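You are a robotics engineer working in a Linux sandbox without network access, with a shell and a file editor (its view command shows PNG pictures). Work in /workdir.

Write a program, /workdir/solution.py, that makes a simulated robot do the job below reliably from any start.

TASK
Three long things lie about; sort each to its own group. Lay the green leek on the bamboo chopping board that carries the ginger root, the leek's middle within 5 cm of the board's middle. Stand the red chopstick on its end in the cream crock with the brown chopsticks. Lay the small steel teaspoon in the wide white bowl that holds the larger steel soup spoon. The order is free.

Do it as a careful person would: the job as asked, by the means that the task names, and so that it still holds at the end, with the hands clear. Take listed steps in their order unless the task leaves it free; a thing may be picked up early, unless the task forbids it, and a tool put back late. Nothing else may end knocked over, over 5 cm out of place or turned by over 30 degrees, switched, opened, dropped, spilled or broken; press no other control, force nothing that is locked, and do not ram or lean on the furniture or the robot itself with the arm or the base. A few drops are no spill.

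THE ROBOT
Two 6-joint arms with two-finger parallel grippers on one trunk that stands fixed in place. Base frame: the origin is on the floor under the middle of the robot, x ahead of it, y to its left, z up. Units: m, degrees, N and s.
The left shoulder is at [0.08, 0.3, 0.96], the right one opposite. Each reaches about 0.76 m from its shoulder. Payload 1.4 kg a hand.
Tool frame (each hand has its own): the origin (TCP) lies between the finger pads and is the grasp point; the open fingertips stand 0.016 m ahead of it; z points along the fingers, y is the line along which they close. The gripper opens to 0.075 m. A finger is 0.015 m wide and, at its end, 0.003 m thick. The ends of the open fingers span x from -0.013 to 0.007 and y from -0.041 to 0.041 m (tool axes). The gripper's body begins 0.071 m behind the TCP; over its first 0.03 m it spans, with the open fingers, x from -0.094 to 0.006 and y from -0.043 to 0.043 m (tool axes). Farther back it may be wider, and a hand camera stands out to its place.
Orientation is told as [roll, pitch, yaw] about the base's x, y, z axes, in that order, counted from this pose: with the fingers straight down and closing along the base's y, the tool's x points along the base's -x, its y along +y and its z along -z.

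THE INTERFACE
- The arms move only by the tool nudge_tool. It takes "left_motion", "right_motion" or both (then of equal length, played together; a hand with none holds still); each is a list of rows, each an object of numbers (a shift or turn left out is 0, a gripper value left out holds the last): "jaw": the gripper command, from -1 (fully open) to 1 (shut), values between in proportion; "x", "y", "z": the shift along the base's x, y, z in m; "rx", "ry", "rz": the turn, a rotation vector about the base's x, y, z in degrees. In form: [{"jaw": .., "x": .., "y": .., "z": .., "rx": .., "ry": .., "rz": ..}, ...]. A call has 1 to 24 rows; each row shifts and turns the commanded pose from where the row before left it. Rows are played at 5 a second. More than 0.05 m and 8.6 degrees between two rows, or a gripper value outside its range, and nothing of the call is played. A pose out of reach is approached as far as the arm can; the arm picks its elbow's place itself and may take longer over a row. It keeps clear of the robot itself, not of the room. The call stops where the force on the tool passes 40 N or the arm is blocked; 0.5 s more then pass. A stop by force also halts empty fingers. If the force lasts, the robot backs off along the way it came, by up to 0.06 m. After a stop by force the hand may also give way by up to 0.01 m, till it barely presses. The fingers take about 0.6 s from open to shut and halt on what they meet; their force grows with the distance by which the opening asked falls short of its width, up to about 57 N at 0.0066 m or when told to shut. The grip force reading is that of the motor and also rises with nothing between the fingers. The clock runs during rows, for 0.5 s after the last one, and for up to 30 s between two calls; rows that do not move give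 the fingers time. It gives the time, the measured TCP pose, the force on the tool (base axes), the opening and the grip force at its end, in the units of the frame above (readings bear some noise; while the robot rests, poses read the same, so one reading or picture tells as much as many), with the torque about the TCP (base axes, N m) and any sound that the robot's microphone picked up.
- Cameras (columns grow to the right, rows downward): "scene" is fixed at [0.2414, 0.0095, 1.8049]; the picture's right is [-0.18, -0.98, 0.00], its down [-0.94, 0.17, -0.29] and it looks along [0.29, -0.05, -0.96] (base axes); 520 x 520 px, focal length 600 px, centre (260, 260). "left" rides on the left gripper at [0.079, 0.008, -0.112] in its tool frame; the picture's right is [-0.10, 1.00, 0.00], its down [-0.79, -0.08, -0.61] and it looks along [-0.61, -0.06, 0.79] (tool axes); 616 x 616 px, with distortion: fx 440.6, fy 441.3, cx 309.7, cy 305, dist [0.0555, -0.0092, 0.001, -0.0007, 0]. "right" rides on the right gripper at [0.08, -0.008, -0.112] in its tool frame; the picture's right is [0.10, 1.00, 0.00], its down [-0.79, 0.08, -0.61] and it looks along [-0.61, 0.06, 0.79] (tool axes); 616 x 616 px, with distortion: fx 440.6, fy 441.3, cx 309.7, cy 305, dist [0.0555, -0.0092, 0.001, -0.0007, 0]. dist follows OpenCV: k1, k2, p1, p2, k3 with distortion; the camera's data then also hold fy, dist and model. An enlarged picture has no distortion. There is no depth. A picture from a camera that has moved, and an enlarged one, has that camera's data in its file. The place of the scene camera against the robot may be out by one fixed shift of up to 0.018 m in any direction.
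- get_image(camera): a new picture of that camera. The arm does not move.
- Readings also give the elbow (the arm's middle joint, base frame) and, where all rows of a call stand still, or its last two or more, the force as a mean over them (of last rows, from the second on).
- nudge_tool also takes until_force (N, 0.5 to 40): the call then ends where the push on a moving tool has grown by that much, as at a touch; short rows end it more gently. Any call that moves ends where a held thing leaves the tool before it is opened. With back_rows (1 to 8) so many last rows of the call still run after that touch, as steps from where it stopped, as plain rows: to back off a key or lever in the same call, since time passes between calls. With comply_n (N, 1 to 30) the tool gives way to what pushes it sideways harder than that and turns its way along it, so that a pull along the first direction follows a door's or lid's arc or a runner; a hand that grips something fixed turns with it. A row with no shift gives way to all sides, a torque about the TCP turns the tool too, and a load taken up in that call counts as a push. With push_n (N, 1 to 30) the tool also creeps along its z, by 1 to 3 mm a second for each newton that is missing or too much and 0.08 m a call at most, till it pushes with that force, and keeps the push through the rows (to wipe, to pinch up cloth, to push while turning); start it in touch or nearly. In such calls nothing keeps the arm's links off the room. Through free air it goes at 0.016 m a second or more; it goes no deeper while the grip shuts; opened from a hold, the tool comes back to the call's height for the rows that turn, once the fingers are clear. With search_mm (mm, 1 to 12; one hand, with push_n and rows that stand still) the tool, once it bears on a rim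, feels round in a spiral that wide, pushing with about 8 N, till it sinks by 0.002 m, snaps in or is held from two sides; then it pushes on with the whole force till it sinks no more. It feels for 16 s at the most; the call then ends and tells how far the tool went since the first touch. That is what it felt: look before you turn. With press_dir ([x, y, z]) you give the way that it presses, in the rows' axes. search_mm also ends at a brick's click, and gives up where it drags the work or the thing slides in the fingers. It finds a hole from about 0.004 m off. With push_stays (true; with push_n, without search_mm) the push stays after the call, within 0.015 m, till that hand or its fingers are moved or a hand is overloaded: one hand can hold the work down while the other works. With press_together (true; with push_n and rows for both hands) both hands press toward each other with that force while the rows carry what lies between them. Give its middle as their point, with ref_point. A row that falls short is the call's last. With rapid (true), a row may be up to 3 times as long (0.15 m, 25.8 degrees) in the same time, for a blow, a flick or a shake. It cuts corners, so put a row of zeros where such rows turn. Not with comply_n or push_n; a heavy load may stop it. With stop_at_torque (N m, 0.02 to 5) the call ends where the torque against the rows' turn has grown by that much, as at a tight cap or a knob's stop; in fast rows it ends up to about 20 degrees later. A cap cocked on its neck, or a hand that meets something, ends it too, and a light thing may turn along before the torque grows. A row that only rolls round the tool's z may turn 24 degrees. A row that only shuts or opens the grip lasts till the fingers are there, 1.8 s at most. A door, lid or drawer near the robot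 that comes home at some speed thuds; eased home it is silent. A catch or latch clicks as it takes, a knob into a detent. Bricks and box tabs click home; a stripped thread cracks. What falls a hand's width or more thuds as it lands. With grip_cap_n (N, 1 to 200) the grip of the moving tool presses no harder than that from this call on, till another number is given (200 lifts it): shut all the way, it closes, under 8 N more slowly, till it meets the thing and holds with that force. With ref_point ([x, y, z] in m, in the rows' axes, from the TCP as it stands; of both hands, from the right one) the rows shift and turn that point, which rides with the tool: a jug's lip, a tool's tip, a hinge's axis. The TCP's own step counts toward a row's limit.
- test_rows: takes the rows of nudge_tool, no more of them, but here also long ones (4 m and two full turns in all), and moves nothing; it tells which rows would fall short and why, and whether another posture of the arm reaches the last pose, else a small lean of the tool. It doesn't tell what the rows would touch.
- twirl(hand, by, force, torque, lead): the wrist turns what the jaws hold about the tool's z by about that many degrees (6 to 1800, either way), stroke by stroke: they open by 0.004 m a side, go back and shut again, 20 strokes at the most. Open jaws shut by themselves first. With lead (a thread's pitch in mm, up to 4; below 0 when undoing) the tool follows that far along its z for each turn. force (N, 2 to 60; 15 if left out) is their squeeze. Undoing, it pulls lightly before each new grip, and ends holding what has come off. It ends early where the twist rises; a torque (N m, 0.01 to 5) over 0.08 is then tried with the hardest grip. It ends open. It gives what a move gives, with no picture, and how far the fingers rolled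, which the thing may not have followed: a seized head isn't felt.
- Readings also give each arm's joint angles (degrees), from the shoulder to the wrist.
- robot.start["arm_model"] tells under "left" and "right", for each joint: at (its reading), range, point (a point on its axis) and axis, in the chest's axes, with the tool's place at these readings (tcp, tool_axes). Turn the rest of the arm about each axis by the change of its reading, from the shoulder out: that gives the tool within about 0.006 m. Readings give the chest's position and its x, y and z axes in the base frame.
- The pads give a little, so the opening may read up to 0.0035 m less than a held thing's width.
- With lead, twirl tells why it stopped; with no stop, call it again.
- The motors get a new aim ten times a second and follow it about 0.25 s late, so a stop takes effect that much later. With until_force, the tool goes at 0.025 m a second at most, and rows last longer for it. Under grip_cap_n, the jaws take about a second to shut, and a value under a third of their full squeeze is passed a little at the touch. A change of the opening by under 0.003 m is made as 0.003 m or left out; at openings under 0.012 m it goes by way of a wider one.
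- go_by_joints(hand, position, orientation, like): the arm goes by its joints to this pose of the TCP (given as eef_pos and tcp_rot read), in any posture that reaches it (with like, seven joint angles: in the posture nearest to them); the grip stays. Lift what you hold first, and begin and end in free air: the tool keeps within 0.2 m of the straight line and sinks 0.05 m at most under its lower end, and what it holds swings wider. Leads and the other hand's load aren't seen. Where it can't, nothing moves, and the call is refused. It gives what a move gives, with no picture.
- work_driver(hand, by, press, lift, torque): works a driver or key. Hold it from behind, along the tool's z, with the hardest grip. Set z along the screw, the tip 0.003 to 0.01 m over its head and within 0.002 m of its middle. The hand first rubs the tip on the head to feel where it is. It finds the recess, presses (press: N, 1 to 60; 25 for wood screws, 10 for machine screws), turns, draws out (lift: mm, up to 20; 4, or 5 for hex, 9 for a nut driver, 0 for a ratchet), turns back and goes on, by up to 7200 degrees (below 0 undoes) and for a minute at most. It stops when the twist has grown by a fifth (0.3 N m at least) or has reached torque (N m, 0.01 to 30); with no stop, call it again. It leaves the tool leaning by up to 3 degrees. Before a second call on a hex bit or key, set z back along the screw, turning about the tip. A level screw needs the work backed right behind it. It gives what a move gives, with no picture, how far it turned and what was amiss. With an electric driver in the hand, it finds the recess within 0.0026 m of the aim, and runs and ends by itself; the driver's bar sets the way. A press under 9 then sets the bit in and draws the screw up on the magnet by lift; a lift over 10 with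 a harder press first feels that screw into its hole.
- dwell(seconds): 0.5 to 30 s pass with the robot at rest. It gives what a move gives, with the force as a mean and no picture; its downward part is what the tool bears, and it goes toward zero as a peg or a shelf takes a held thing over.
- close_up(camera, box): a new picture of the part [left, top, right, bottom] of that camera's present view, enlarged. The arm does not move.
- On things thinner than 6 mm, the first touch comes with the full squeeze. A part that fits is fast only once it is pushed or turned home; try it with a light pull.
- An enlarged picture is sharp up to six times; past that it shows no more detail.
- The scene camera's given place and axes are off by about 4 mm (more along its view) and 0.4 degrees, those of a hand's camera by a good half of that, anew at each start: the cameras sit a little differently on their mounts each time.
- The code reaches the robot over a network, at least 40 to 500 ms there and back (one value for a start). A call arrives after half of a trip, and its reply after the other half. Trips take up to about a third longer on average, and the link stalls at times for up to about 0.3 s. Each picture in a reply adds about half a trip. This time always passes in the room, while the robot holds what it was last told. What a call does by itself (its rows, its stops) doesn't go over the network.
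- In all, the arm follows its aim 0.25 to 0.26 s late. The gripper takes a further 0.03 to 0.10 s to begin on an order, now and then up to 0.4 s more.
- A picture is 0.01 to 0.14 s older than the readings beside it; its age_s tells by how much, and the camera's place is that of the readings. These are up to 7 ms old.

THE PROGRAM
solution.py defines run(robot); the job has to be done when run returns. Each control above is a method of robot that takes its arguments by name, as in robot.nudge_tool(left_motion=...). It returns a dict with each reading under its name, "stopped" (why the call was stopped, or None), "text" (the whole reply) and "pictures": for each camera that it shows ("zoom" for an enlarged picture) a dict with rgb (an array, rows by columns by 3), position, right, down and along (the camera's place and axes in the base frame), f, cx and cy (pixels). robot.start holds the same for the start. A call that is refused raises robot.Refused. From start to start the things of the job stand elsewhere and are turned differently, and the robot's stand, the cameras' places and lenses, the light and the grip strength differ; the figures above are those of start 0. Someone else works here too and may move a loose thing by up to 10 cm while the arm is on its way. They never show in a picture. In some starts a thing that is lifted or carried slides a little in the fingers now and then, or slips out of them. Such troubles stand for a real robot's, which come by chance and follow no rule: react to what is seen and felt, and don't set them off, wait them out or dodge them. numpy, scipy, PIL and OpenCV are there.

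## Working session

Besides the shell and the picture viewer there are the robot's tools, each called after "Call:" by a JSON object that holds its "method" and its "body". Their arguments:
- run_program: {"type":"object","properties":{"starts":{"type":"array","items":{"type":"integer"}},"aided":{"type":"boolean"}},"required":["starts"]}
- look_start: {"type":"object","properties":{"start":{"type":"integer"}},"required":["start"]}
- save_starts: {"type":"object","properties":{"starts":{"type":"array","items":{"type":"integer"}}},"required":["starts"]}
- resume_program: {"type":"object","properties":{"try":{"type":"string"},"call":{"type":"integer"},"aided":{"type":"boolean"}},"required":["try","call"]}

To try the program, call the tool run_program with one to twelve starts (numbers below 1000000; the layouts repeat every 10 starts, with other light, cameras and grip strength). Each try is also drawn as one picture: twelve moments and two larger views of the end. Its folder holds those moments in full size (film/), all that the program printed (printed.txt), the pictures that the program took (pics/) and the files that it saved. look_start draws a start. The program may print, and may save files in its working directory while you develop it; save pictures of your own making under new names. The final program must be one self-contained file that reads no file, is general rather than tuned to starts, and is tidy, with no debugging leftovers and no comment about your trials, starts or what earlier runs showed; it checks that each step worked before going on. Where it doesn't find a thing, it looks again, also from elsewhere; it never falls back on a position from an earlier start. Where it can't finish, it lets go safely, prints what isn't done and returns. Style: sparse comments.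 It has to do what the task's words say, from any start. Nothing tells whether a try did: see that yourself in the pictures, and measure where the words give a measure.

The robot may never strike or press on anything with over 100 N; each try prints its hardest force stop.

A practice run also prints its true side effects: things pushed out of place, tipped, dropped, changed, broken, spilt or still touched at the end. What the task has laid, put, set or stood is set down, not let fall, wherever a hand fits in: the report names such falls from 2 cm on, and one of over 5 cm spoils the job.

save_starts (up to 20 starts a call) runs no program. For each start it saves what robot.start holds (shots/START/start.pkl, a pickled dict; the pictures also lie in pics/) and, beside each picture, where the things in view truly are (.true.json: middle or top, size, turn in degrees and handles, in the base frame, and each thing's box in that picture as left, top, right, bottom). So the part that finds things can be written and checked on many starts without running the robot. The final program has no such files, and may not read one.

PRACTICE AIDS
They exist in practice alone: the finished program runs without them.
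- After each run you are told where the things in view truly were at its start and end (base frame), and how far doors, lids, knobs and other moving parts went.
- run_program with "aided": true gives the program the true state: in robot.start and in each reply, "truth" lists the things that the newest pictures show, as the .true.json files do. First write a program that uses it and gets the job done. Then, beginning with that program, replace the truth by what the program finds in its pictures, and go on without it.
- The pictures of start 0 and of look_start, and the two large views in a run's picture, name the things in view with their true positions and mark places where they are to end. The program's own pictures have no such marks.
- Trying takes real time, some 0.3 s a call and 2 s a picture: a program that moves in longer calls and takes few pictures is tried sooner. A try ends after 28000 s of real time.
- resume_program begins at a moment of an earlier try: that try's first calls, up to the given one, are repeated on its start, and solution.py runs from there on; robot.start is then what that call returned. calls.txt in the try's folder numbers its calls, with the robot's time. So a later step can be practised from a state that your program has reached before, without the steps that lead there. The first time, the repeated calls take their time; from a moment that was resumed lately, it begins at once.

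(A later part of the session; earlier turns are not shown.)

```bash
cd /workdir/dev; sed -n 480,815p sol.py
```

```text
        return None
    return nudged(tool, step), inverse(firmness), points


# ---------------------------------------------------------------- the arms

UPPER, FORE, WRIST, STRAIGHT = 0.264, 0.252, 0.074, math.radians(13.8)
HAND = shift(0.044, 0, 0.166)
TRUNK = 0.267
TIP = 0.016
WIDEST = 0.075
EMPTY = 0.0007
LOWEST = np.radians([-140, -88, 30, -88, -88, -118])
HIGHEST = np.radians([140, 118, 175, 88, 88, 118])


def upright(x, y, z, heading=0.0, tilt=0.0):
    """A tool pose with the fingers down, tilted forward and turned by so many degrees."""
    return lying(x, y, z, math.radians(heading)) @ turn(1, -math.radians(tilt)) @ DOWN


class Body:
    """An arm's geometry, and what it has learned about the error of its readings."""

    def __init__(self, start, side):
        points = np.array(start["arm_model"][side]["point"]) + start["chest position"]
        self.base = np.array([*points[0, :2], points[1, 2]])
        self.fixes = []
        self.pull = None

    def frames(self, q):
        q = np.moveaxis(q, -1, 0)
        parts = (shift(*self.base) @ turn(2, q[0]), shift(0.02) @ turn(1, q[1]),
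                 shift(z=UPPER) @ turn(1, q[2] - STRAIGHT), shift(z=FORE) @ turn(1, q[3] + STRAIGHT),
                 shift(z=WRIST) @ turn(0, q[4]), turn(2, q[5]), HAND)
        return list(itertools.accumulate(parts, np.matmul))

    def joints(self, read):
        x, y, z = np.moveaxis((read @ inverse(HAND))[..., :3, 3] - self.base, -1, 0)
        swing = np.arctan2(y, x)
        M = turn(2, -swing) @ read
        pitch = np.arctan2(M[..., 0, 2], M[..., 2, 2]) % (2 * math.pi)
        out, up = np.hypot(x, y) - 0.02 - WRIST * np.sin(pitch), z - WRIST * np.cos(pitch)
        cosine = (out ** 2 + up ** 2 - UPPER ** 2 - FORE ** 2) / (2 * UPPER * FORE)
        bend = np.arccos(np.clip(cosine, -1, 1))
        shoulder = np.arctan2(out, up) - np.arctan2(FORE * np.sin(bend), UPPER + FORE * np.cos(bend))
        return np.stack([swing, shoulder, bend + STRAIGHT, pitch - shoulder - bend - STRAIGHT,
                         np.arcsin(np.clip(-M[..., 1, 2], -1, 1)), np.arctan2(M[..., 1, 0], M[..., 1, 1])], -1)

    def sources(self, q):
        """How errors of the joints, and errors that are fixed, would move the tool."""
        *links, tool = self.frames(q)
        tcp = tool[:, :3, 3]

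        def turning(axis, point):
            axis = np.broadcast_to(axis, tcp.shape)
            return np.concatenate([np.cross(axis, tcp - point), axis], 1)

        def sliding(way):
            return np.concatenate([np.broadcast_to(way, tcp.shape), 0 * tcp], 1)

        joints = [turning(F[:, :3, k], F[:, :3, 3]) for F, k in zip(links, (2, 1, 1, 1, 0, 2))]
        middle = np.array([0.5, 0, COUNTER])
        fixed = [0.03 * j for j in joints] + [0.04 * j * j[:, 2:3] for j in joints[1:4]]
        fixed += [sliding(way) for way in np.diag([0.012, 0.012, 0.004])] + [sliding(0.015 * (tcp - middle))]
        fixed += [0.007 * turning(axis, middle) for axis in np.eye(3)]
        fixed += [0.003 * sliding(tool[:, :3, k]) for k in range(3)]
        fixed += [0.005 * turning(tool[:, :3, k], tcp) for k in range(3)]
        return np.stack(joints, -1), np.stack(fixed, -1)

    def covariance(self, qa, age_a, qb, age_b):
        (ja, fa), (jb, fb) = self.sources(qa), self.sources(qb)
        apart = norm(qa[:, None] - qb) ** 2
        like = 0.005 ** 2 * np.exp(-apart / 0.8) + 0.002 ** 2 * np.exp(-apart / 0.1 - np.abs(age_a[:, None] - age_b))
        both = (np.einsum("aip,bjp->aibj", fa, fb, optimize=True)
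                + np.einsum("aip,bjp->aibj", ja, jb, optimize=True) * like[:, None, :, None])
        return both.reshape(6 * len(qa), 6 * len(qb))

    def learn(self, read, true, doubt):
        self.fixes.append((self.joints(read), step_between(read, true), doubt))
        q, errors, doubts = (np.array(v) for v in zip(*self.fixes))
        age = np.arange(len(q))[::-1]
        noise = linalg.block_diag(*(doubts + np.diag([0.0004] * 3 + [0.0005] * 3) ** 2))
        self.pull = q, age, np.linalg.solve(self.covariance(q, age, q, age) + noise, errors.ravel())

    def error(self, read):
        if self.pull is None:
            return np.zeros(read.shape[:-2] + (6,))
        q = self.joints(read)
        flat = q.reshape(-1, 6)
        return (self.covariance(flat, np.zeros(len(flat)), *self.pull[:2]) @ self.pull[2]).reshape(q.shape)

    def true(self, read):
        return nudged(read, self.error(read))

    def reading(self, true):
        return nudged(true, -self.error(nudged(true, -self.error(true))))

    def slack(self, true):
        """How far the joints are from their limits at these poses; none is left with the wrist at the trunk."""
        read = self.reading(true)
        q, wrist = self.joints(read), (read @ inverse(HAND))[..., :3, 3]
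        return np.minimum(q - LOWEST, HIGHEST - q).min(-1) * (wrist[..., 0] > TRUNK)


def hand_outline(width):
    """The corners of the fingers and of the gripper's body, for masking them in the hand's own picture."""
    rows = ((0.018, -0.009, 0.005), (-0.024, -0.04, 0.019), (-0.06, -0.075, 0.03))
    parts = [[(x, side * (width / 2 + y), z) for z, back, thick in rows for x in (back, 0.009) for y in (-0.002, thick)]
             for side in (-1, 1)]
    return parts + [list(itertools.product((-0.1, 0.008), (-0.15, 0.15), (-0.075, -0.053)))]


# ---------------------------------------------------------------- keeping clear

def rod(a, b, step=4 * MM):
    return np.linspace(a, b, int(norm(np.subtract(a, b)) / step) + 2)


def flat(marks, z=0.0):
    return np.stack(np.broadcast_arrays(marks[0].real, marks[0].imag, z), -1)[::2]


def lathe(*profile):
    return np.vstack([flat(ring(r), z) for a, b in zip(profile, profile[1:]) for r, z in rod(a, b)])


BOWL_WALL = ((0.004, -0.076), (0.031, -0.076), (0.049, -0.064), (0.064, -0.044), (0.0775, -0.024), (0.0935, -0.001))

# Each shape is a cloud of balls of one radius, in the thing's own frame.
SHAPES = {
    TEASPOON: (np.vstack([rod((-0.068, 0, -0.003), (0.018, 0, 0.003)), rod((0.035, 0, -0.004), (0.06, 0, -0.004)),
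                          flat(mirrored(*SCOOP), 0.002) * (0.96, 0.8, 1)]), 0.003),
    SOUP_SPOON: (np.vstack([rod((-0.083, 0, -0.003), (0.04, 0, 0.005)), flat(ring(0.017, x=0.065), 0.004),
                            rod((0.05, 0, -0.003), (0.08, 0, -0.003))]), 0.007),
    CHOPSTICK: (rod((-0.117, 0, 0), (0.117, 0, 0)), 0.003),
    LEEK: (np.vstack([rod((-0.207, 0, 0), (0.15, 0, 0))] + [rod((0.15, 0, 0), (0.21, y, 0)) for y in (-0.011, 0.011)]),
           0.0115),
    BOARD: (np.vstack([flat(stripes(-0.164, 0.164, span(-0.112, 0.112, 4 * MM)), -0.003),
                       flat(frame(0.164, 0.112), -0.012)]), 0.003),
    GINGER: (np.vstack([flat(ring(0.024)), flat(ring(0.01))]), 0.011),
    BOWL: (lathe(*BOWL_WALL), 0.002),
    SMALL_BOWL: (lathe((0.028, -0.055), (0.046, -0.034), (0.056, -0.001)), 0.002),
    CROCK: (lathe((0.047, -0.127), (0.047, -0.001)), 0.004),
    BROWN_STICKS: (lathe((0.04, 0.0), (0.068, 0.115), (0.01, 0.115)), 0.004),
}


def hand_balls(width):
    """Balls (x, y, z, radius) that cover a hand with its wrist and camera."""
    balls = []
    for depth in (0.002, 0.007, 0.013, 0.02, 0.028, 0.037, 0.046, 0.056):
        radius = 0.002 + 0.16 * depth
        back = np.interp(depth, (0, 0.025, 0.04, 0.05, 0.058), (0.007, 0.022, 0.038, 0.058, 0.098))
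        for x in np.linspace(radius - back, 0.007 - radius, int((back + 0.007) / radius / 1.7) + 1):
            balls += [(x, side * (width / 2 + radius), TIP - depth, radius) for side in (-1, 1)]
    balls += [(x, y, -0.072, 0.02) for x in (-0.077, -0.055, -0.033, -0.011) for y in (-0.028, 0, 0.028)]
    balls += [(-0.044, 0, z, 0.034) for z in (-0.1, -0.135, -0.17, -0.2)] + [(-0.044, 0, -0.24, 0.045)]
    return np.array(balls + [(x, 0, -0.112, 0.016) for x in (0.01, 0.035, 0.06)] + [(0.082, 0, -0.116, 0.03)])


def thing_balls(kind, pose=np.eye(4)):
    points, radius = SHAPES[kind]
    return np.c_[apply(pose, points), np.full(len(points), radius)]


class Room:
    FAR = 0.08

    def __init__(self, clouds):
        self.clouds = [(cKDTree(balls[:, :3]), balls[0, 3]) for balls in clouds]

    def gap(self, poses, balls, grounded=0.007):
        """The free space round the balls at each pose; those up to the radius `grounded` may meet the counter."""
        centres = apply(poses, balls[:, :3])
        gaps = np.full(centres.shape[:-1], self.FAR)
        for tree, radius in self.clouds:
            close = ((centres > tree.mins - self.FAR) & (centres < tree.maxes + self.FAR)).all(-1)
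            distance = tree.query(centres[close], distance_upper_bound=self.FAR)[0] - radius
            gaps[close] = np.minimum(gaps[close], distance)
        gaps = np.minimum(gaps, np.where(balls[:, 3] > grounded, centres[..., 2] - COUNTER, self.FAR))
        return (gaps - balls[:, 3]).min(-1)


# ---------------------------------------------------------------- moving

FRICTION = np.radians([0.22, 0.68, 0.48, 0.38, 0.36, 0.26])


class Arm(Body):
    """Moves one arm to true poses. `read` is the pose as the robot reads it, `aim` the joint angles asked for.

    A joint stays put while its aim is within `band` of it, so the aim has to lead it by that much.
    """

    def __init__(self, robot, side):
        super().__init__(robot.start, side)
        self.robot, self.side, self.sign = robot, side, 1 if side == "left" else -1
        self.take(robot.start)
        self.start_afresh()
        self.mount = inverse(self.read) @ View(robot.start["pictures"][side]).pose
        self.home = upright(0.22, 0.55 * self.sign, 1.0, 45 * self.sign, 10)
        self.way_back = shift(z=0.05) @ self.read
        self.load = self.hold = self.taken_from = None
        self.counter = []

    @property
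    def pose(self):
        return self.true(self.read)

    def take(self, reply):
        self.read = shift(*reply[self.side + "_eef_pos"])
        self.read[:3, :3] = Rotation.from_euler("xyz", reply[self.side + "_tcp_rot"], degrees=True).as_matrix()
        self.read = self.read @ DOWN
        self.width = reply[self.side + "_grip_width"]

    def start_afresh(self):
        self.aim, self.band = self.joints(self.read), np.array([-FRICTION, FRICTION])

    def balls(self):
        hand = hand_balls(self.width)
        return np.vstack([hand, thing_balls(self.load, self.hold)]) if self.load else hand

    def limbs(self):
        """Rows of balls in the base frame that cover the upper arm, the forearm and the hand."""
        shoulder, elbow, wrist = (F[:3, 3] for F in self.frames(self.joints(self.read))[1:4])
        parts = rod(shoulder, elbow), rod(elbow, wrist), apply(self.pose, hand_balls(self.width)[:, :3])
        return [np.c_[points, np.full(len(points), radius)] for points, radius in zip(parts, (0.05, 0.05, 0.035))]

    def look(self, ground):
        """A picture from the hand, with the camera in its true place."""
        view = View(self.robot.get_image(camera=self.side)["pictures"][self.side])
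        self.read = view.pose @ inverse(self.mount)
        for part in hand_outline(self.width):
            view.hide(apply(self.read, part))
        view.balance().pose = self.pose @ self.mount
        found = locate(view, self.pose, ground, np.diag([0.02] * 3 + [0.07] * 3) ** 2)
        if found:
            self.learn(self.read, *found[:2])
            self.counter.extend(found[2])
        view.pose = self.pose @ self.mount
        return view

    def send(self, aims, jaw=None, **limits):
        """Plays a row for each aim and one more that stands still."""
        poses = self.frames(np.array([self.aim, *aims, aims[-1]]))[-1]
        steps = [step_between(a, b) * np.repeat([1, 180 / math.pi], 3) for a, b in zip(poses, poses[1:])]
        rows = [dict(zip(("x", "y", "z", "rx", "ry", "rz"), step.tolist())) for step in steps]
        if jaw is not None:
            rows[0]["jaw"] = jaw
        reply = self.robot.nudge_tool(**{self.side + "_motion": rows}, **limits)
        self.take(reply)
        self.aim = aims[-1]
        if reply["stopped"] or "out of reach" in reply["text"]:
            self.start_afresh()
        if reply["stopped"]:
            self.take(self.robot.dwell(seconds=1))
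        if self.load and self.width < EMPTY:
            name, self.load = self.load.name, None
            raise Trouble(f"the {name} slipped out of the fingers")
        if reply["stopped"]:
            raise Trouble(f"the {self.side} arm was stopped: {reply['stopped']}")

    def follow(self, path, pace, free=True):
        """Eases along the joint angles path(0..1). A move through free air also corrects the band."""
        probe = self.frames(path(np.linspace(0, 1, 21)))[-1]
        steps = np.array([step_between(a, b) for a, b in zip(probe, probe[1:])])
        rows = 20 * max(norm(steps[:, :3]).max() / pace, norm(steps[:, 3:]).max() / min(5 * pace, 0.11))
        calls = int(rows / 19) + 1
        count = int(rows / calls) + 4
        speed = np.minimum(np.arange(count), np.arange(count)[::-1]).clip(0, 2.5) + 0.5
        for call in range(calls):
            q = path((call + np.r_[0, np.cumsum(speed)] / speed.sum()) / calls)
            leads = [self.aim - q[0]]
            for step in np.diff(q, axis=0):
                leads.append(np.clip(leads[-1] + 10 * step, *self.band))
            self.send((q + leads)[1:])
        if free:
            driven = leads[-1] == self.band
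            self.band += np.clip(q[-1] - self.joints(self.read), -0.03, 0.03) * (0.4 * driven + 0.4 * driven.any(0))

    def line(self, goal, pace=0.02, within=np.inf, free=True):
        for _ in range(3):
            start = self.read
            step = step_between(start, self.reading(goal))
            self.follow(lambda s: self.joints(nudged(start, s[:, None] * step)), pace, free)
            if norm(self.pose[:3, 3] - goal[:3, 3]) < within:
                return

    def touch(self, goal):
        self.line(goal, 0.006, free=False)

    def travel(self, goal, room):
        """Goes by the joints, raising the arm and drawing it in as far as is needed to stay clear."""
        q0, q1 = self.joints(self.read), self.joints(self.reading(goal))
        lifts, folds = options([0, 0.06, 0.12, 0.2, 0.3, 0.42, 0.6], [0, 0.15, 0.3])

        def arc(k):
            bulge = np.array([0, -lifts[k] - folds[k], folds[k], 0, 0, 0])
            return lambda s: q0 + s[:, None] * (q1 - q0) + (1 - (2 * s[:, None] - 1) ** 4) * bulge

        ways = np.array([self.frames(arc(k)(np.linspace(0, 1, 41)))[-1] for k in range(len(lifts))])
        gaps = room.gap(self.true(ways), self.balls(), grounded=0)
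        least = np.minimum(gaps.min(1), min(0.03, gaps[0, 0] - 0.002, gaps[0, -1] - 0.002))
        if least.max() < min(0.004, gaps[0, 0] - 0.003):
            raise Trouble(f"no free way for the {self.side} arm")
        self.way_back = None
        self.follow(arc(np.argmax(least - 0.03 * lifts - 0.06 * folds)), 0.025 if self.load else 0.035)

    def hover(self, goal, room):
        """Travels to a pose from which the hand will go in among things, and to which it has to come back."""
        self.travel(goal, room)
        self.way_back = goal

    def withdraw(self):
        goal, self.way_back = self.way_back, None
        if goal is not None:
            self.line(goal)

    def open(self, width):
        self.load = None
        self.send([self.aim] * 2, jaw=max(-1.0, 1 - 2 * width / WIDEST))

    def shut(self, force):
        self.send([self.aim] * 3, jaw=1.0, grip_cap_n=force)

    def merit(self, room, poses, balls, least=0.003):
        """Rates candidates, each a column of poses to pass, by free space and joint travel left."""
        slack = self.slack(poses).min(0)
        gap = np.where(slack > 0.04, Room.FAR, -np.inf)
        for row in poses:
            alive = gap > least
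            gap[alive] = np.minimum(gap[alive], room.gap(row[alive], balls))
        return np.where(gap > least, 0.02 * np.tanh(gap / 0.012) + 0.04 * np.minimum(slack, 0.15), -np.inf)
```

```bash
cd /workdir/dev; cat p6_job.py
```

```text
# ---------------------------------------------------------------- the job

Handling = collections.namedtuple("Handling", "lie stem opening hover press")
HANDLING = {
    TEASPOON: Handling(lie=0.007, stem=(-0.06, 0.01), opening=0.024, hover=0.09, press=0.005),
    CHOPSTICK: Handling(lie=0.003, stem=(-0.098, 0.098), opening=0.024, hover=0.07, press=0.005),
    LEEK: Handling(lie=0.0113, stem=(-0.18, 0.18), opening=0.04, hover=0.05, press=0.001),
}
OVER_BOWL, OVER_CROCK, OVER_BOARD = 0.08, 0.145, 0.03


def grips(kind, alongs, flips, tilts, leans):
    """Tool poses in a thing's frame with the open fingertips down on what it lies on, and their awkwardness."""
    how = HANDLING[kind]
    along, flip, tilt, lean = options(alongs, *map(np.radians, (flips, tilts, leans)))
    G = shift(along, 0, kind.rise(along)) @ turn(2, flip) @ turn(0, lean) @ turn(1, -tilt) @ DOWN
    depth = how.lie + G[:, 2, 3] - 0.0065 * np.abs(G[:, 2, 0]) - (how.opening / 2 + 0.002) * np.abs(G[:, 2, 1])
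    G = G @ shift(z=-TIP + depth / -G[:, 2, 2])
    return G, 0.03 * tilt ** 2 + 0.05 * lean ** 2


def squared(hold):
    """A thing's pose in the hand once the fingers have centred it and lined it up."""
    side = 1 if hold[0, 0] < 0 else -1
    pitch = math.atan2(side * hold[2, 0], -side * hold[0, 0])
    return shift(hold[0, 3], 0, hold[2, 3]) @ turn(1, pitch) @ DOWN @ turn(2, 0 if side > 0 else math.pi)


def raised(poses, *heights):
    return np.stack([shift(z=h) @ poses for h in heights])


def backed(tools, height):
    """Tool poses moved up so that a thing stays midway between the fingers and their flat side sweeps nothing."""
    up = np.minimum(tools[..., 2, :3] * (1, 0, 1), 0)
    return tools @ shift(*np.moveaxis(height * up / norm(up)[..., None] ** 2, -1, 0))


def best_first(scores, count):
    return [k for k in np.argsort(-scores)[:count] if np.isfinite(scores[k])]


def choose(plans, complaint):
    """The best of some tuples that each begin with their merit."""
    plans = [plan for plan in plans if np.isfinite(plan[0])]
    if not plans:
        raise Trouble(complaint)
    return max(plans, key=lambda plan: plan[0])[1:]


class Job:
    def __init__(self, robot):
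        self.robot = robot
        self.arms = [Arm(robot, "left"), Arm(robot, "right")]
        self.at, self.doubted = {}, {}
        self.ground = None
        self.in_bowl = self.stood = self.laid = False

    # ------------------------------------------------------------ looking

    def other(self, arm):
        return self.arms[arm is self.arms[0]]

    def room(self, arm, *without):
        things = [thing_balls(kind, pose) for kind, pose in self.at.items() if kind not in without]
        return Room(things + self.other(arm).limbs())

    def supported(self, points):
        """How far inside the counter these places are, as far as the hands have seen it."""
        seen = np.array([p[:2] for arm in self.arms for p in arm.counter], np.float32)
        if len(seen) < 3:
            return np.full(len(points), np.inf)
        hull = cv2.convexHull(seen)
        return np.array([cv2.pointPolygonTest(hull, (float(x), float(y)), True) for x, y, _ in points])

    def park(self):
        for arm in self.arms:
            arm.withdraw()
        for arm in sorted(self.arms, key=lambda a: -a.read[2, 3]):
            if norm(arm.pose[:3, 3] - arm.home[:3, 3]) > 0.05:
                arm.travel(arm.home, self.room(arm))

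    @staticmethod
    def lookouts(arm):
        return [upright(x, y * arm.sign, 1.01, heading * arm.sign, 15)
                for x, y, heading in ((0.32, 0.3, -25), (0.36, 0.1, -15), (0.4, 0.35, 0))]

    def get_bearings(self):
        """Lets each hand look at the counter, so that its arm learns where it truly is."""
        for arm in self.arms:
            for pose in self.lookouts(arm):
                if len(arm.fixes) < 2:
                    arm.travel(pose, self.room(arm))
                    arm.look(self.ground)
            self.park()

    def survey(self):
        self.park()
        whole = self.robot.get_image(camera="scene")["pictures"]["scene"]
        height, width = np.shape(whole["rgb"])[:2]
        boxes = [[width * j // 3, height * i // 3, width * (j + 1) // 3, height * (i + 1) // 3]
                 for i in range(3) for j in range(3)]
        tiles = [self.robot.close_up(camera="scene", box=box)["pictures"]["zoom"] for box in boxes]
        view = stitch(whole, tiles, 3)
        self.ground = grain(view)[1]
        self.at, self.in_bowl = {}, False
        self.note(view)

    def glance(self):
        """A quick picture from the scene camera, with the arms masked."""
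        view = View(self.robot.get_image(camera="scene")["pictures"]["scene"]).balance()
        for arm in self.arms:
            for limb in arm.limbs():
                view.hide_balls(limb)
        return view

    def masked(self, view, *kinds):
        rest = copy.copy(view)
        rest.open = view.open.copy()
        for kind in set(kinds) & set(self.at):
            rest.hide_balls(thing_balls(kind, self.at[kind]))
        return rest

    def note(self, view):
        """Adds what a view shows to the things that have been found."""
        def add(kind, *masks, within=None, size=None):
            if kind in self.at or any(arm.load is kind for arm in self.arms) or within and within not in self.at:
                return
            plane = lying(0.55, 0, kind.height, 0)
            if within:
                plane = lying(*self.at[within][:2, 3], kind.height, heading_of(self.at[within]))
            pose = kind.find(self.masked(view, *masks), plane, size or (0.7, 1.1))
            if pose is not None and (kind is not TEASPOON or self.supported([pose[:3, 3]])[0] > -0.008):
                self.at[kind] = pose

        known = set(self.at)
        for kind in BOWL, CROCK, LEEK:
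            add(kind)
        if CROCK in self.at:
            self.at[BROWN_STICKS] = self.at[CROCK]
        add(BOARD, LEEK)
        add(SMALL_BOWL, BOWL, CROCK)
        add(CHOPSTICK, BOWL, CROCK, BROWN_STICKS)
        add(GINGER, LEEK, within=BOARD, size=(0.32, 0.22))
        add(SOUP_SPOON, within=BOWL, size=(0.2, 0.2))
        self.in_bowl = self.in_bowl or self.sees_second_spoon(view)
        if not self.in_bowl:
            add(TEASPOON, BOWL, CROCK, LEEK, CHOPSTICK)
        for kind in set(HANDLING) & set(self.at) - known:
            self.at[kind] = kind.fit(self.masked(view, BOWL), self.rested(kind))[0]

    def rested(self, kind):
        """The pose of a long thing at the height and slope that it has if it lies on the board."""
        pose, ends = self.at[kind], SHAPES[kind][0][:, 0]
        points = rod((ends.min(), 0, 0), (ends.max(), 0, 0))
        under = np.zeros(len(points))
        if BOARD in self.at:
            inside = np.abs(apply(inverse(self.at[BOARD]) @ pose, points)[:, :2]) - SHAPES[kind][1] * 0.6
            under[(inside < (0.1665, 0.1145)).all(1)] = BOARD.height - COUNTER
        slopes = np.linspace(-0.25, 0.25, 101)
        heights = (under - slopes[:, None] * points[:, 0]).max(1) + MM * np.abs(slopes)
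        k = heights.argmin()
        return lying(*pose[:2, 3], COUNTER + HANDLING[kind].lie + heights[k], heading_of(pose)) @ turn(1, -slopes[k])

    def search_posts(self):
        """Arms and poses to look from: first under the bowl's rim, then over the whole counter."""
        for heading in (-80, -40, -120, 45, 90) if BOWL in self.at else ():
            post = lying(*self.at[BOWL][:2, 3], 0.94, math.radians(heading)) @ upright(-0.15, 0, 0, tilt=23)
            merits = [arm.merit(self.room(arm), post[None, None], hand_balls(WIDEST))[0] for arm in self.arms]
            for k in best_first(np.where([not arm.load for arm in self.arms], merits, -np.inf), 1):
                yield self.arms[k], post
        for posts in zip(*map(self.lookouts, self.arms)):
            yield from ((arm, post) for arm, post in zip(self.arms, posts) if not arm.load)

    def need(self, *kinds):
        """Looks from the hands for whichever of these the scene camera did not show."""
        posts = self.search_posts()
        while missing := [kind.name for kind in kinds if kind not in self.at]:
            arm, post = next(posts, (None, None))
            if arm is None:
                raise Trouble("cannot find the " + " or the ".join(missing))
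            arm.open(WIDEST)
            arm.travel(post, self.room(arm))
            self.note(arm.look(self.ground))
            self.park()

    def check(self, kind, view):
        """Makes sure that a thing is still there, unless a new survey has already settled that doubt."""
        pose, score = kind.fit(self.masked(view, BOWL) if kind in HANDLING else view, self.at[kind])
        if score > 0.8 * kind.enough and (kind in HANDLING or norm(pose[:2, 3] - self.at[kind][:2, 3]) < 0.0078):
            return pose
        before, self.doubted[kind] = self.doubted.get(kind), self.at[kind]
        if before is None or norm(before[:2, 3] - self.at[kind][:2, 3]) > 0.004:
            raise Moved(f"the {kind.name} is not where it was")
        return self.at[kind]

    # ------------------------------------------------------------ taking and letting go

    def rate_grips(self, arm, kind, tools):
        how = HANDLING[kind]
        poses = np.stack([backed(tools, height) for height in (0, how.hover, 0.03)])
        return arm.merit(self.room(arm, kind), poses, hand_balls(how.opening + 0.002), least=-0.002)

    def rate_lifting(self, arm, kind, poses, G):
        """For each pose of a thing, the merit of each grip for lifting it straight up."""
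        rated = self.rate_grips(arm, kind, (poses[:, None] @ G).reshape(-1, 4, 4))
        above = self.room(arm, kind).gap(raised(poses, *span(0.012, 0.09, 0.013)), thing_balls(kind))
        return np.where(above.min(0)[:, None] > 0.006, rated.reshape(len(poses), len(G)), -np.inf)

    def pick(self, arm, kind, grip):
        how = HANDLING[kind]
        arm.open(how.opening)
        arm.hover(backed(self.at[kind] @ grip, how.hover), self.room(arm))
        for height in 0.03, 0.008:
            # The hand seldom sees both ends, so it only corrects the place across the thing.
            seen = self.check(kind, arm.look(self.ground))
            self.at[kind] = seen @ shift((inverse(seen) @ self.at[kind])[0, 3])
            arm.line(backed(self.at[kind] @ grip, height), 0.015, within=0.1 * height + 0.001)
        goal = self.at[kind] @ grip
        # The lower finger of a leaning hand rises as it shuts, so the hand has to sink by that much.
        arm.touch(shift(z=-how.press) @ backed(goal, (SHAPES[kind][1] - how.opening / 2) * abs(goal[2, 1])))
        arm.shut(force=max(30.0, 350 * abs(grip[0, 3])))
        if not EMPTY < arm.width < 2 * SHAPES[kind][1] + 0.006:
            arm.open(how.opening)
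            raise Trouble(f"the fingers missed the {kind.name}")
        arm.look(self.ground)
        arm.load, arm.hold, arm.taken_from = kind, squared(inverse(arm.pose) @ self.at.pop(kind)), arm.pose

    def lift(self, arm, height, toward=(0, 0)):
        """Lifts the load, slantwise if something hangs over it."""
        x, y = options(*[span(-0.04, 0.04, 0.01)] * 2)
        ways = np.stack([shift(s * x, s * y, s * height) @ arm.pose for s in np.linspace(0.2, 1, 5)])
        merit = arm.merit(self.room(arm), ways, arm.balls(), least=-0.01)
        merit = merit - 0.15 * np.hypot(x - toward[0], y - toward[1])
        goal, = choose(zip(merit, ways[-1]), f"no way to lift the {arm.load.name}")
        arm.line(goal, 0.012, within=0.008)

    def deliver(self, arm, target, put):
        """Calls put(arm), and looks anew with the load in hand if the target has been moved."""
        for _ in range(3):
            try:
                return put(arm)
            except Moved as moved:
                print(moved)
                self.survey()
                self.need(target)
        raise Trouble(f"the {target.name} does not stay where it is")

    def set_down(self, arm, tool, press=0.0):
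        arm.line(shift(z=0.012) @ tool, 0.015, within=0.002)
        arm.touch(shift(z=-press) @ tool)
        arm.open(arm.width + 0.016)

    def put_back(self):
        """Lays down what a hand still holds, at or near the place that it came from."""
        for arm in self.arms:
            if arm.load:
                arm.withdraw()
                x, y = options(*[span(-0.1, 0.1, 0.02)] * 2)
                tools = shift(x, y) @ arm.taken_from
                merit = arm.merit(self.room(arm), raised(tools, 0.008, 0.05), arm.balls(), least=-0.02)
                merit = merit - 0.15 * np.hypot(x, y) - (self.supported((tools @ arm.hold)[:, :3, 3]) < 0.02)
                tool = tools[merit.argmax()] if np.isfinite(merit).any() else arm.taken_from
                arm.hover(shift(z=0.05) @ tool, self.room(arm))
                self.set_down(arm, tool)

    # ------------------------------------------------------------ drawing a thing out from under another

    def drawing_goals(self, kind, wanted):
        """Places on the counter, best first, where an arm can lift a thing with one of the grips wanted for it."""
        along, across, swing = options(span(-0.2, 0.2, 0.02), span(-0.06, 0.06, 0.03), np.radians([-40, 0, 40]))
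        goals = lying(*self.at[kind][:2, 3], kind.height, heading_of(self.at[kind])) @ lying(along, across, 0, swing)
        margin = self.supported(goals[:, :3, 3])
        effort = 0.02 * np.abs(along) + 0.1 * np.abs(across) + 0.01 * np.abs(swing) - 0.15 * np.minimum(margin, 0.085)
        free = (margin > 0.05) & (self.room(self.arms[0], kind).gap(goals, thing_balls(kind)) > 0.012)
        score = np.full(len(goals), -np.inf)
        for arm, (G, merit) in wanted.items():
            rated = self.rate_lifting(arm, kind, goals[free], G) + merit
            score[free] = np.maximum(score[free], rated.max(1, initial=-np.inf))
        return goals[best_first(score - effort, 40)]

    def plan_drawing(self, kind, wanted):
        start, balls = self.at[kind], thing_balls(kind)
        G, awkward = grips(kind, span(*HANDLING[kind].stem, 0.014), [0, 180], range(-24, 41, 8), range(-48, 49, 8))
        # Slanting fingers pass over a flat handle's end; they catch it only near the middle, where it is raised.
        awkward += np.abs(G[:, 0, 3]) * (0.1 + (kind is TEASPOON) * (1.5 * np.abs(G[:, 2, 1]) + G[:, 2, 0] ** 2))
        taking = {arm: self.rate_grips(arm, kind, start @ G) - awkward for arm in self.arms}
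        for goal, lift in itertools.product(self.drawing_goals(kind, wanted), (0.003, 0.07)):
            way = nudged(start, np.linspace(0, 1, 12)[:, None] * step_between(start, goal))
            way = np.vstack([raised(start, *span(0.003, lift, 0.008)), shift(z=lift) @ way])
            plans = []
            for arm in self.arms:
                room, k = self.room(arm, kind), best_first(taking[arm], 60)
                gaps = room.gap(way, balls)
                if k and gaps.min() > min(0.002, gaps[0] - MM):
                    merit = arm.merit(room, way[:, None] @ G[k], hand_balls(0.008), least=-0.002)
                    merit = merit + taking[arm][k] + self.rate_grips(arm, kind, goal @ G[k])
                    plans += [(merit[i], arm, G[k[i]], goal, lift) for i in best_first(merit, 1)]
            if plans:
                return max(plans, key=lambda plan: plan[0])[1:]
        raise Trouble(f"no way to take the {kind.name}")

    def draw(self, kind, wanted):
        arm, grip, goal, lift = self.plan_drawing(kind, wanted)
        self.pick(arm, kind, grip)
        tool = goal @ grip
        arm.line(shift(z=lift) @ arm.pose, 0.01, free=False)
        arm.way_back = None
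        arm.line(shift(z=lift) @ tool, 0.012, free=False)
        arm.way_back = backed(tool, HANDLING[kind].hover)
        arm.touch(shift(z=-0.004) @ tool)
        arm.open(HANDLING[kind].opening)

    # ------------------------------------------------------------ the teaspoon

    def bowl_places(self):
        """Poses in which the teaspoon all but touches the bowl, with a free way down to them, and their merit."""
        offsets = span(-0.048, 0.048, 0.008)
        heading, pitch, x, y = options(np.radians(range(0, 360, 10)), np.radians(range(0, 33, 8)), offsets, offsets)
        poses = shift(x, y) @ turn(2, heading) @ turn(1, pitch)
        points = apply(poses, SHAPES[TEASPOON][0])
        out = norm(points[..., :2])
        rise = (np.interp(out + 0.004, *np.array(BOWL_WALL).T) + 0.003 - points[..., 2]).max(1)
        inside = (out.max(1) < 0.086) & (rise < -0.015)
        poses, rise = self.at[BOWL] @ shift(z=rise[inside]) @ poses[inside], rise[inside]
        spoon = Room([thing_balls(SOUP_SPOON, self.at[SOUP_SPOON])] if SOUP_SPOON in self.at else [])
        gap = spoon.gap(raised(poses, *span(0, 0.07, 0.01)), thing_balls(TEASPOON)[::2]).min(0)
        score = np.where(gap > 0.004, np.minimum(gap, 0.014) - 0.7 * rise, -np.inf)
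        roll, k = options(np.radians([-14, 0, 14]), best_first(score, 300))
        k = k.astype(int)
        return poses[k] @ turn(0, roll), score[k] - 0.02 * roll ** 2

    def plan_bowl(self, arm, hold, places):
        poses, score = places
        tools = raised(poses @ inverse(hold), 0, OVER_BOWL, 0.025)
        merit = arm.merit(self.room(arm, TEASPOON), tools, hand_balls(0.022)) + score
        return max(zip(merit, poses), key=lambda plan: plan[0], default=(-np.inf, None))

    def plan_teaspoon(self):
        places = self.bowl_places()
        G, awkward = grips(TEASPOON, [-0.008, -0.022], [0, 180], range(-12, 37, 12), range(-18, 19, 9))
        plans = []
        for arm in self.arms:
            merit = self.rate_lifting(arm, TEASPOON, self.at[TEASPOON][None], G)[0] - awkward
            for flipped in G[:, 0, 0] < 0, G[:, 0, 0] > 0:
                for k in best_first(np.where(flipped, merit, -np.inf), 3):
                    plans.append((merit[k] + self.plan_bowl(arm, squared(inverse(G[k])), places)[0], arm, G[k]))
        return [plan for plan in plans if np.isfinite(plan[0])]

    def lay_in_bowl(self, arm):
        goal, = choose([self.plan_bowl(arm, arm.hold, self.bowl_places())], "no room for the teaspoon in the bowl")
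        tool = goal @ inverse(arm.hold)
        arm.hover(shift(z=OVER_BOWL) @ tool, self.room(arm))
        self.check(BOWL, arm.look(self.ground))
        self.set_down(arm, tool)

    def sees_second_spoon(self, view):
        """Whether the bowl shows more dark, narrow shapes than the soup spoon makes."""
        if BOWL not in self.at or SOUP_SPOON not in self.at:
            return False
        sheet = Sheet(view, self.at[BOWL], (0.2, 0.2))
        steel = cv2.morphologyEx(blur(sheet.grey(), 0.7), cv2.MORPH_BLACKHAT, disc(5)) > 0.2
        soup = Room([thing_balls(SOUP_SPOON, self.at[SOUP_SPOON])])
        apart = soup.gap(shift(*np.moveaxis(sheet.points, -1, 0)), np.zeros((1, 4))) > 0.008
        inside = norm(sheet.points - self.at[BOWL][:3, 3]) < 0.087
        return bool(sheet.seen[inside].all() and (steel & apart & inside).sum() > 120)

    def sort_teaspoon(self):
        self.need(TEASPOON, BOWL)
        plans = self.plan_teaspoon()
        if not plans:
            G, awkward = grips(TEASPOON, [-0.015], [0, 180], [0, 12], [0])
            return self.draw(TEASPOON, {arm: (G, -awkward) for arm in self.arms})
        arm, grip = choose(plans, "no way to take the teaspoon to the bowl")
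        self.pick(arm, TEASPOON, grip)
        self.lift(arm, HANDLING[TEASPOON].hover)
        self.deliver(arm, BOWL, self.lay_in_bowl)

    # ------------------------------------------------------------ the chopstick

    def plan_crock(self, arm, hold):
        """The best pose for the chopstick in the crock: its foot and its lean go to the arm's side."""
        crock = self.at[CROCK][:2, 3]
        swing, lean = options(np.radians([-20, -10, 0, 10]) * -arm.sign, np.radians([-6, 0, 4, 8]))
        foot = lying(*crock, COUNTER + 0.015, bearing(arm.base, crock) + swing) @ shift(-0.012)
        poses = foot @ turn(1, -math.pi / 2 - lean) @ shift(0.12)
        room = self.room(arm, CHOPSTICK, BROWN_STICKS)
        merit = arm.merit(room, raised(poses @ inverse(hold), 0, OVER_CROCK), hand_balls(0.02), least=0.008)
        merit = merit + 0.04 * lean - 0.005 * np.abs(swing)
        return merit.max(), poses[merit.argmax()]

    def standing_grips(self, arm):
        """Grips near either end of the chopstick with which the arm can stand it in the crock, and their merit."""
        G, awkward = grips(CHOPSTICK, [0.065, 0.08], [0], range(0, 25, 8), range(-16, 17, 8))
        merit = np.array([self.plan_crock(arm, squared(inverse(g)))[0] for g in G]) - awkward
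        G, merit = G[np.isfinite(merit)], merit[np.isfinite(merit)]
        return np.vstack([G, turn(2, math.pi) @ G]), np.r_[merit, merit]

    def post_watcher(self, watcher):
        """Brings the free hand's camera to where it sees the crock from the side, and takes a picture."""
        heading, distance, z = options(np.radians([40, 50, 60]) * -watcher.sign, [0.29, 0.33], [1.04, 1.08])
        posts = lying(*self.at[CROCK][:2, 3], z, heading) @ shift(-distance) @ upright(0, 0, 0, tilt=40)
        merit = watcher.merit(self.room(watcher), posts[None], hand_balls(WIDEST)) + 0.002 * np.abs(heading)
        post, = choose(zip(merit, posts), "no place to watch the crock from")
        if norm(post[:3, 3] - watcher.pose[:3, 3]) > 0.02:
            watcher.open(WIDEST)
            watcher.travel(post, self.room(watcher))
        return watcher.look(self.ground)

    def stand_in_crock(self, arm):
        watcher = self.other(arm)
        self.check(CROCK, self.post_watcher(watcher))
        complaint = "no way to stand the red chopstick in the crock"
        goal, = choose([self.plan_crock(arm, arm.hold)], complaint)
        back = 0.07 * (arm.base[:2] - goal[:2, 3]) / norm(arm.base[:2] - goal[:2, 3])
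        short = shift(*back, OVER_CROCK) @ goal @ inverse(arm.hold)
        arm.hover(short, self.room(arm))
        for _ in range(2):
            view = watcher.look(self.ground)
            self.check(CROCK, view)
            end = CHOPSTICK_END.find(view, arm.pose @ arm.hold @ shift(-0.12) @ turn(0, math.pi / 2), (0.3, 0.3))
            if end is not None:
                arm.hold = squared(inverse(arm.pose) @ end @ shift(0.12))
            goal, = choose([self.plan_crock(arm, arm.hold)], complaint)
            arm.way_back = shift(z=OVER_CROCK) @ goal @ inverse(arm.hold)
            arm.line(arm.way_back, 0.015, within=0.003)
        self.set_down(arm, goal @ inverse(arm.hold))
        arm.withdraw()
        arm.line(short)
        self.stood = self.sees_standing(watcher.look(self.ground))

    def sees_standing(self, view):
        crock = self.at[CROCK][:2, 3]
        plane = lying(*crock, CROCK.height + 0.08, bearing(view.pose[:2, 3], crock)) @ turn(1, math.pi / 2)
        return CHOPSTICK_END.find(view, plane, (0.2, 0.24)) is not None

    def sort_chopstick(self):
        self.need(CROCK)
        for watcher in self.arms:
            if CHOPSTICK not in self.at:
                self.stood = self.sees_standing(self.post_watcher(watcher))
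                self.park()
                if self.stood:
                    return
        self.need(CHOPSTICK)
        standing = {arm: self.standing_grips(arm) for arm in self.arms}
        plans = []
        for arm, (G, merit) in standing.items():
            rated = self.rate_lifting(arm, CHOPSTICK, self.at[CHOPSTICK][None], G)[0] + merit
            plans += [(rated[k], arm, G[k]) for k in best_first(rated, 1)]
        if not plans:
            return self.draw(CHOPSTICK, standing)
        arm, grip = choose(plans, "no way to take the red chopstick")
        # From here on the held end is the chopstick's +x end.
        end = turn(2, math.pi * (grip[0, 3] < 0))
        self.at[CHOPSTICK], grip = self.at[CHOPSTICK] @ end, end @ grip
        self.post_watcher(self.other(arm))
        self.pick(arm, CHOPSTICK, grip)
        self.lift(arm, 0.04)
        self.deliver(arm, CROCK, self.stand_in_crock)

    # ------------------------------------------------------------ the leek

    def plan_board(self, arm, hold, leek):
        offsets = [-0.012, 0, 0.012]
        end, swing, roll, x, y = options([0, math.pi], np.radians(range(-20, 21, 10)), np.radians(range(-28, 29, 7)),
                                         offsets, offsets)
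        poses = self.at[BOARD] @ lying(x, y, HANDLING[LEEK].lie, end + swing) @ turn(0, roll)
        tools = poses @ inverse(hold)
        balls = np.vstack([hand_balls(0.04), thing_balls(LEEK, hold)[::3]])
        merit = arm.merit(self.room(arm, LEEK, BOARD), raised(tools, 0.002, OVER_BOARD + 0.02), balls)
        turning = 1 - poses[:, :3, 0] @ leek[:3, 0]
        merit = merit - 0.3 * np.hypot(x, y) - 0.01 * np.abs(swing) - 0.005 * turning - 0.05 * roll ** 2
        return merit.max(), poses[merit.argmax()]

    def lay_on_board(self, arm):
        goal, = choose([self.plan_board(arm, arm.hold, arm.pose @ arm.hold)], "no room for the leek on the board")
        tool = goal @ inverse(arm.hold)
        arm.hover(shift(z=OVER_BOARD) @ tool, self.room(arm))
        self.check(BOARD, self.glance())
        self.set_down(arm, tool, press=0.002)
        arm.way_back, self.laid = backed(tool, OVER_BOARD + 0.02), True

    def plan_leek(self, alongs):
        leek = self.at[LEEK]
        G, awkward = grips(LEEK, alongs, [0, 180], range(-20, 31, 10), range(-35, 36, 5))
        plans = []
        for arm in self.arms:
            merit = self.rate_grips(arm, LEEK, leek @ G) - awkward - 0.1 * np.abs(G[:, 0, 3]) - G[:, 0, 3] ** 2
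            plans += [(merit[k] + self.plan_board(arm, squared(inverse(G[k])), leek)[0], arm, G[k])
                      for k in best_first(merit, 4)]
        return [plan for plan in plans if np.isfinite(plan[0])]

    def sort_leek(self):
        self.need(LEEK, BOARD)
        leek = self.at[LEEK]
        plans = self.plan_leek([-0.015, 0, 0.015]) or self.plan_leek(span(*HANDLING[LEEK].stem, 0.015))
        arm, grip = choose(plans, "no way to take the leek to the board")
        self.laid = False
        self.pick(arm, LEEK, grip)
        toward = self.at[BOARD][:2, 3] - leek[:2, 3]
        self.lift(arm, LEEK.height + OVER_BOARD - leek[2, 3], toward * min(1, 0.025 / norm(toward)))
        self.deliver(arm, BOARD, self.lay_on_board)

    # ------------------------------------------------------------ the whole

    def undone(self):
        laid = self.laid and {LEEK, BOARD} <= set(self.at) and norm((self.at[LEEK] - self.at[BOARD])[:2, 3]) < 0.035
        stood = self.stood and CHOPSTICK not in self.at
        tasks = {"the teaspoon is not in the bowl": (self.sort_teaspoon, self.in_bowl),
                 "the red chopstick does not stand in the crock": (self.sort_chopstick, stood),
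                 "the leek does not lie in the middle of the board": (self.sort_leek, laid)}
        return {words: task for words, (task, done) in tasks.items() if not done}


def run(robot):
    job = Job(robot)
    tries = collections.Counter()
    for _ in range(ROUNDS):
        try:
            job.put_back()
            job.survey()
            waiting = {words: task for words, task in job.undone().items() if tries[words] < TRIES}
            if not waiting:
                break
            job.get_bearings()
            words = min(waiting, key=lambda w: tries[w] // (TRIES // 2))
            tries[words] += 1
            waiting[words]()
        except (Trouble, robot.Refused) as trouble:
            print(trouble)
    for words in job.undone():
        print("Not done:", words)
```

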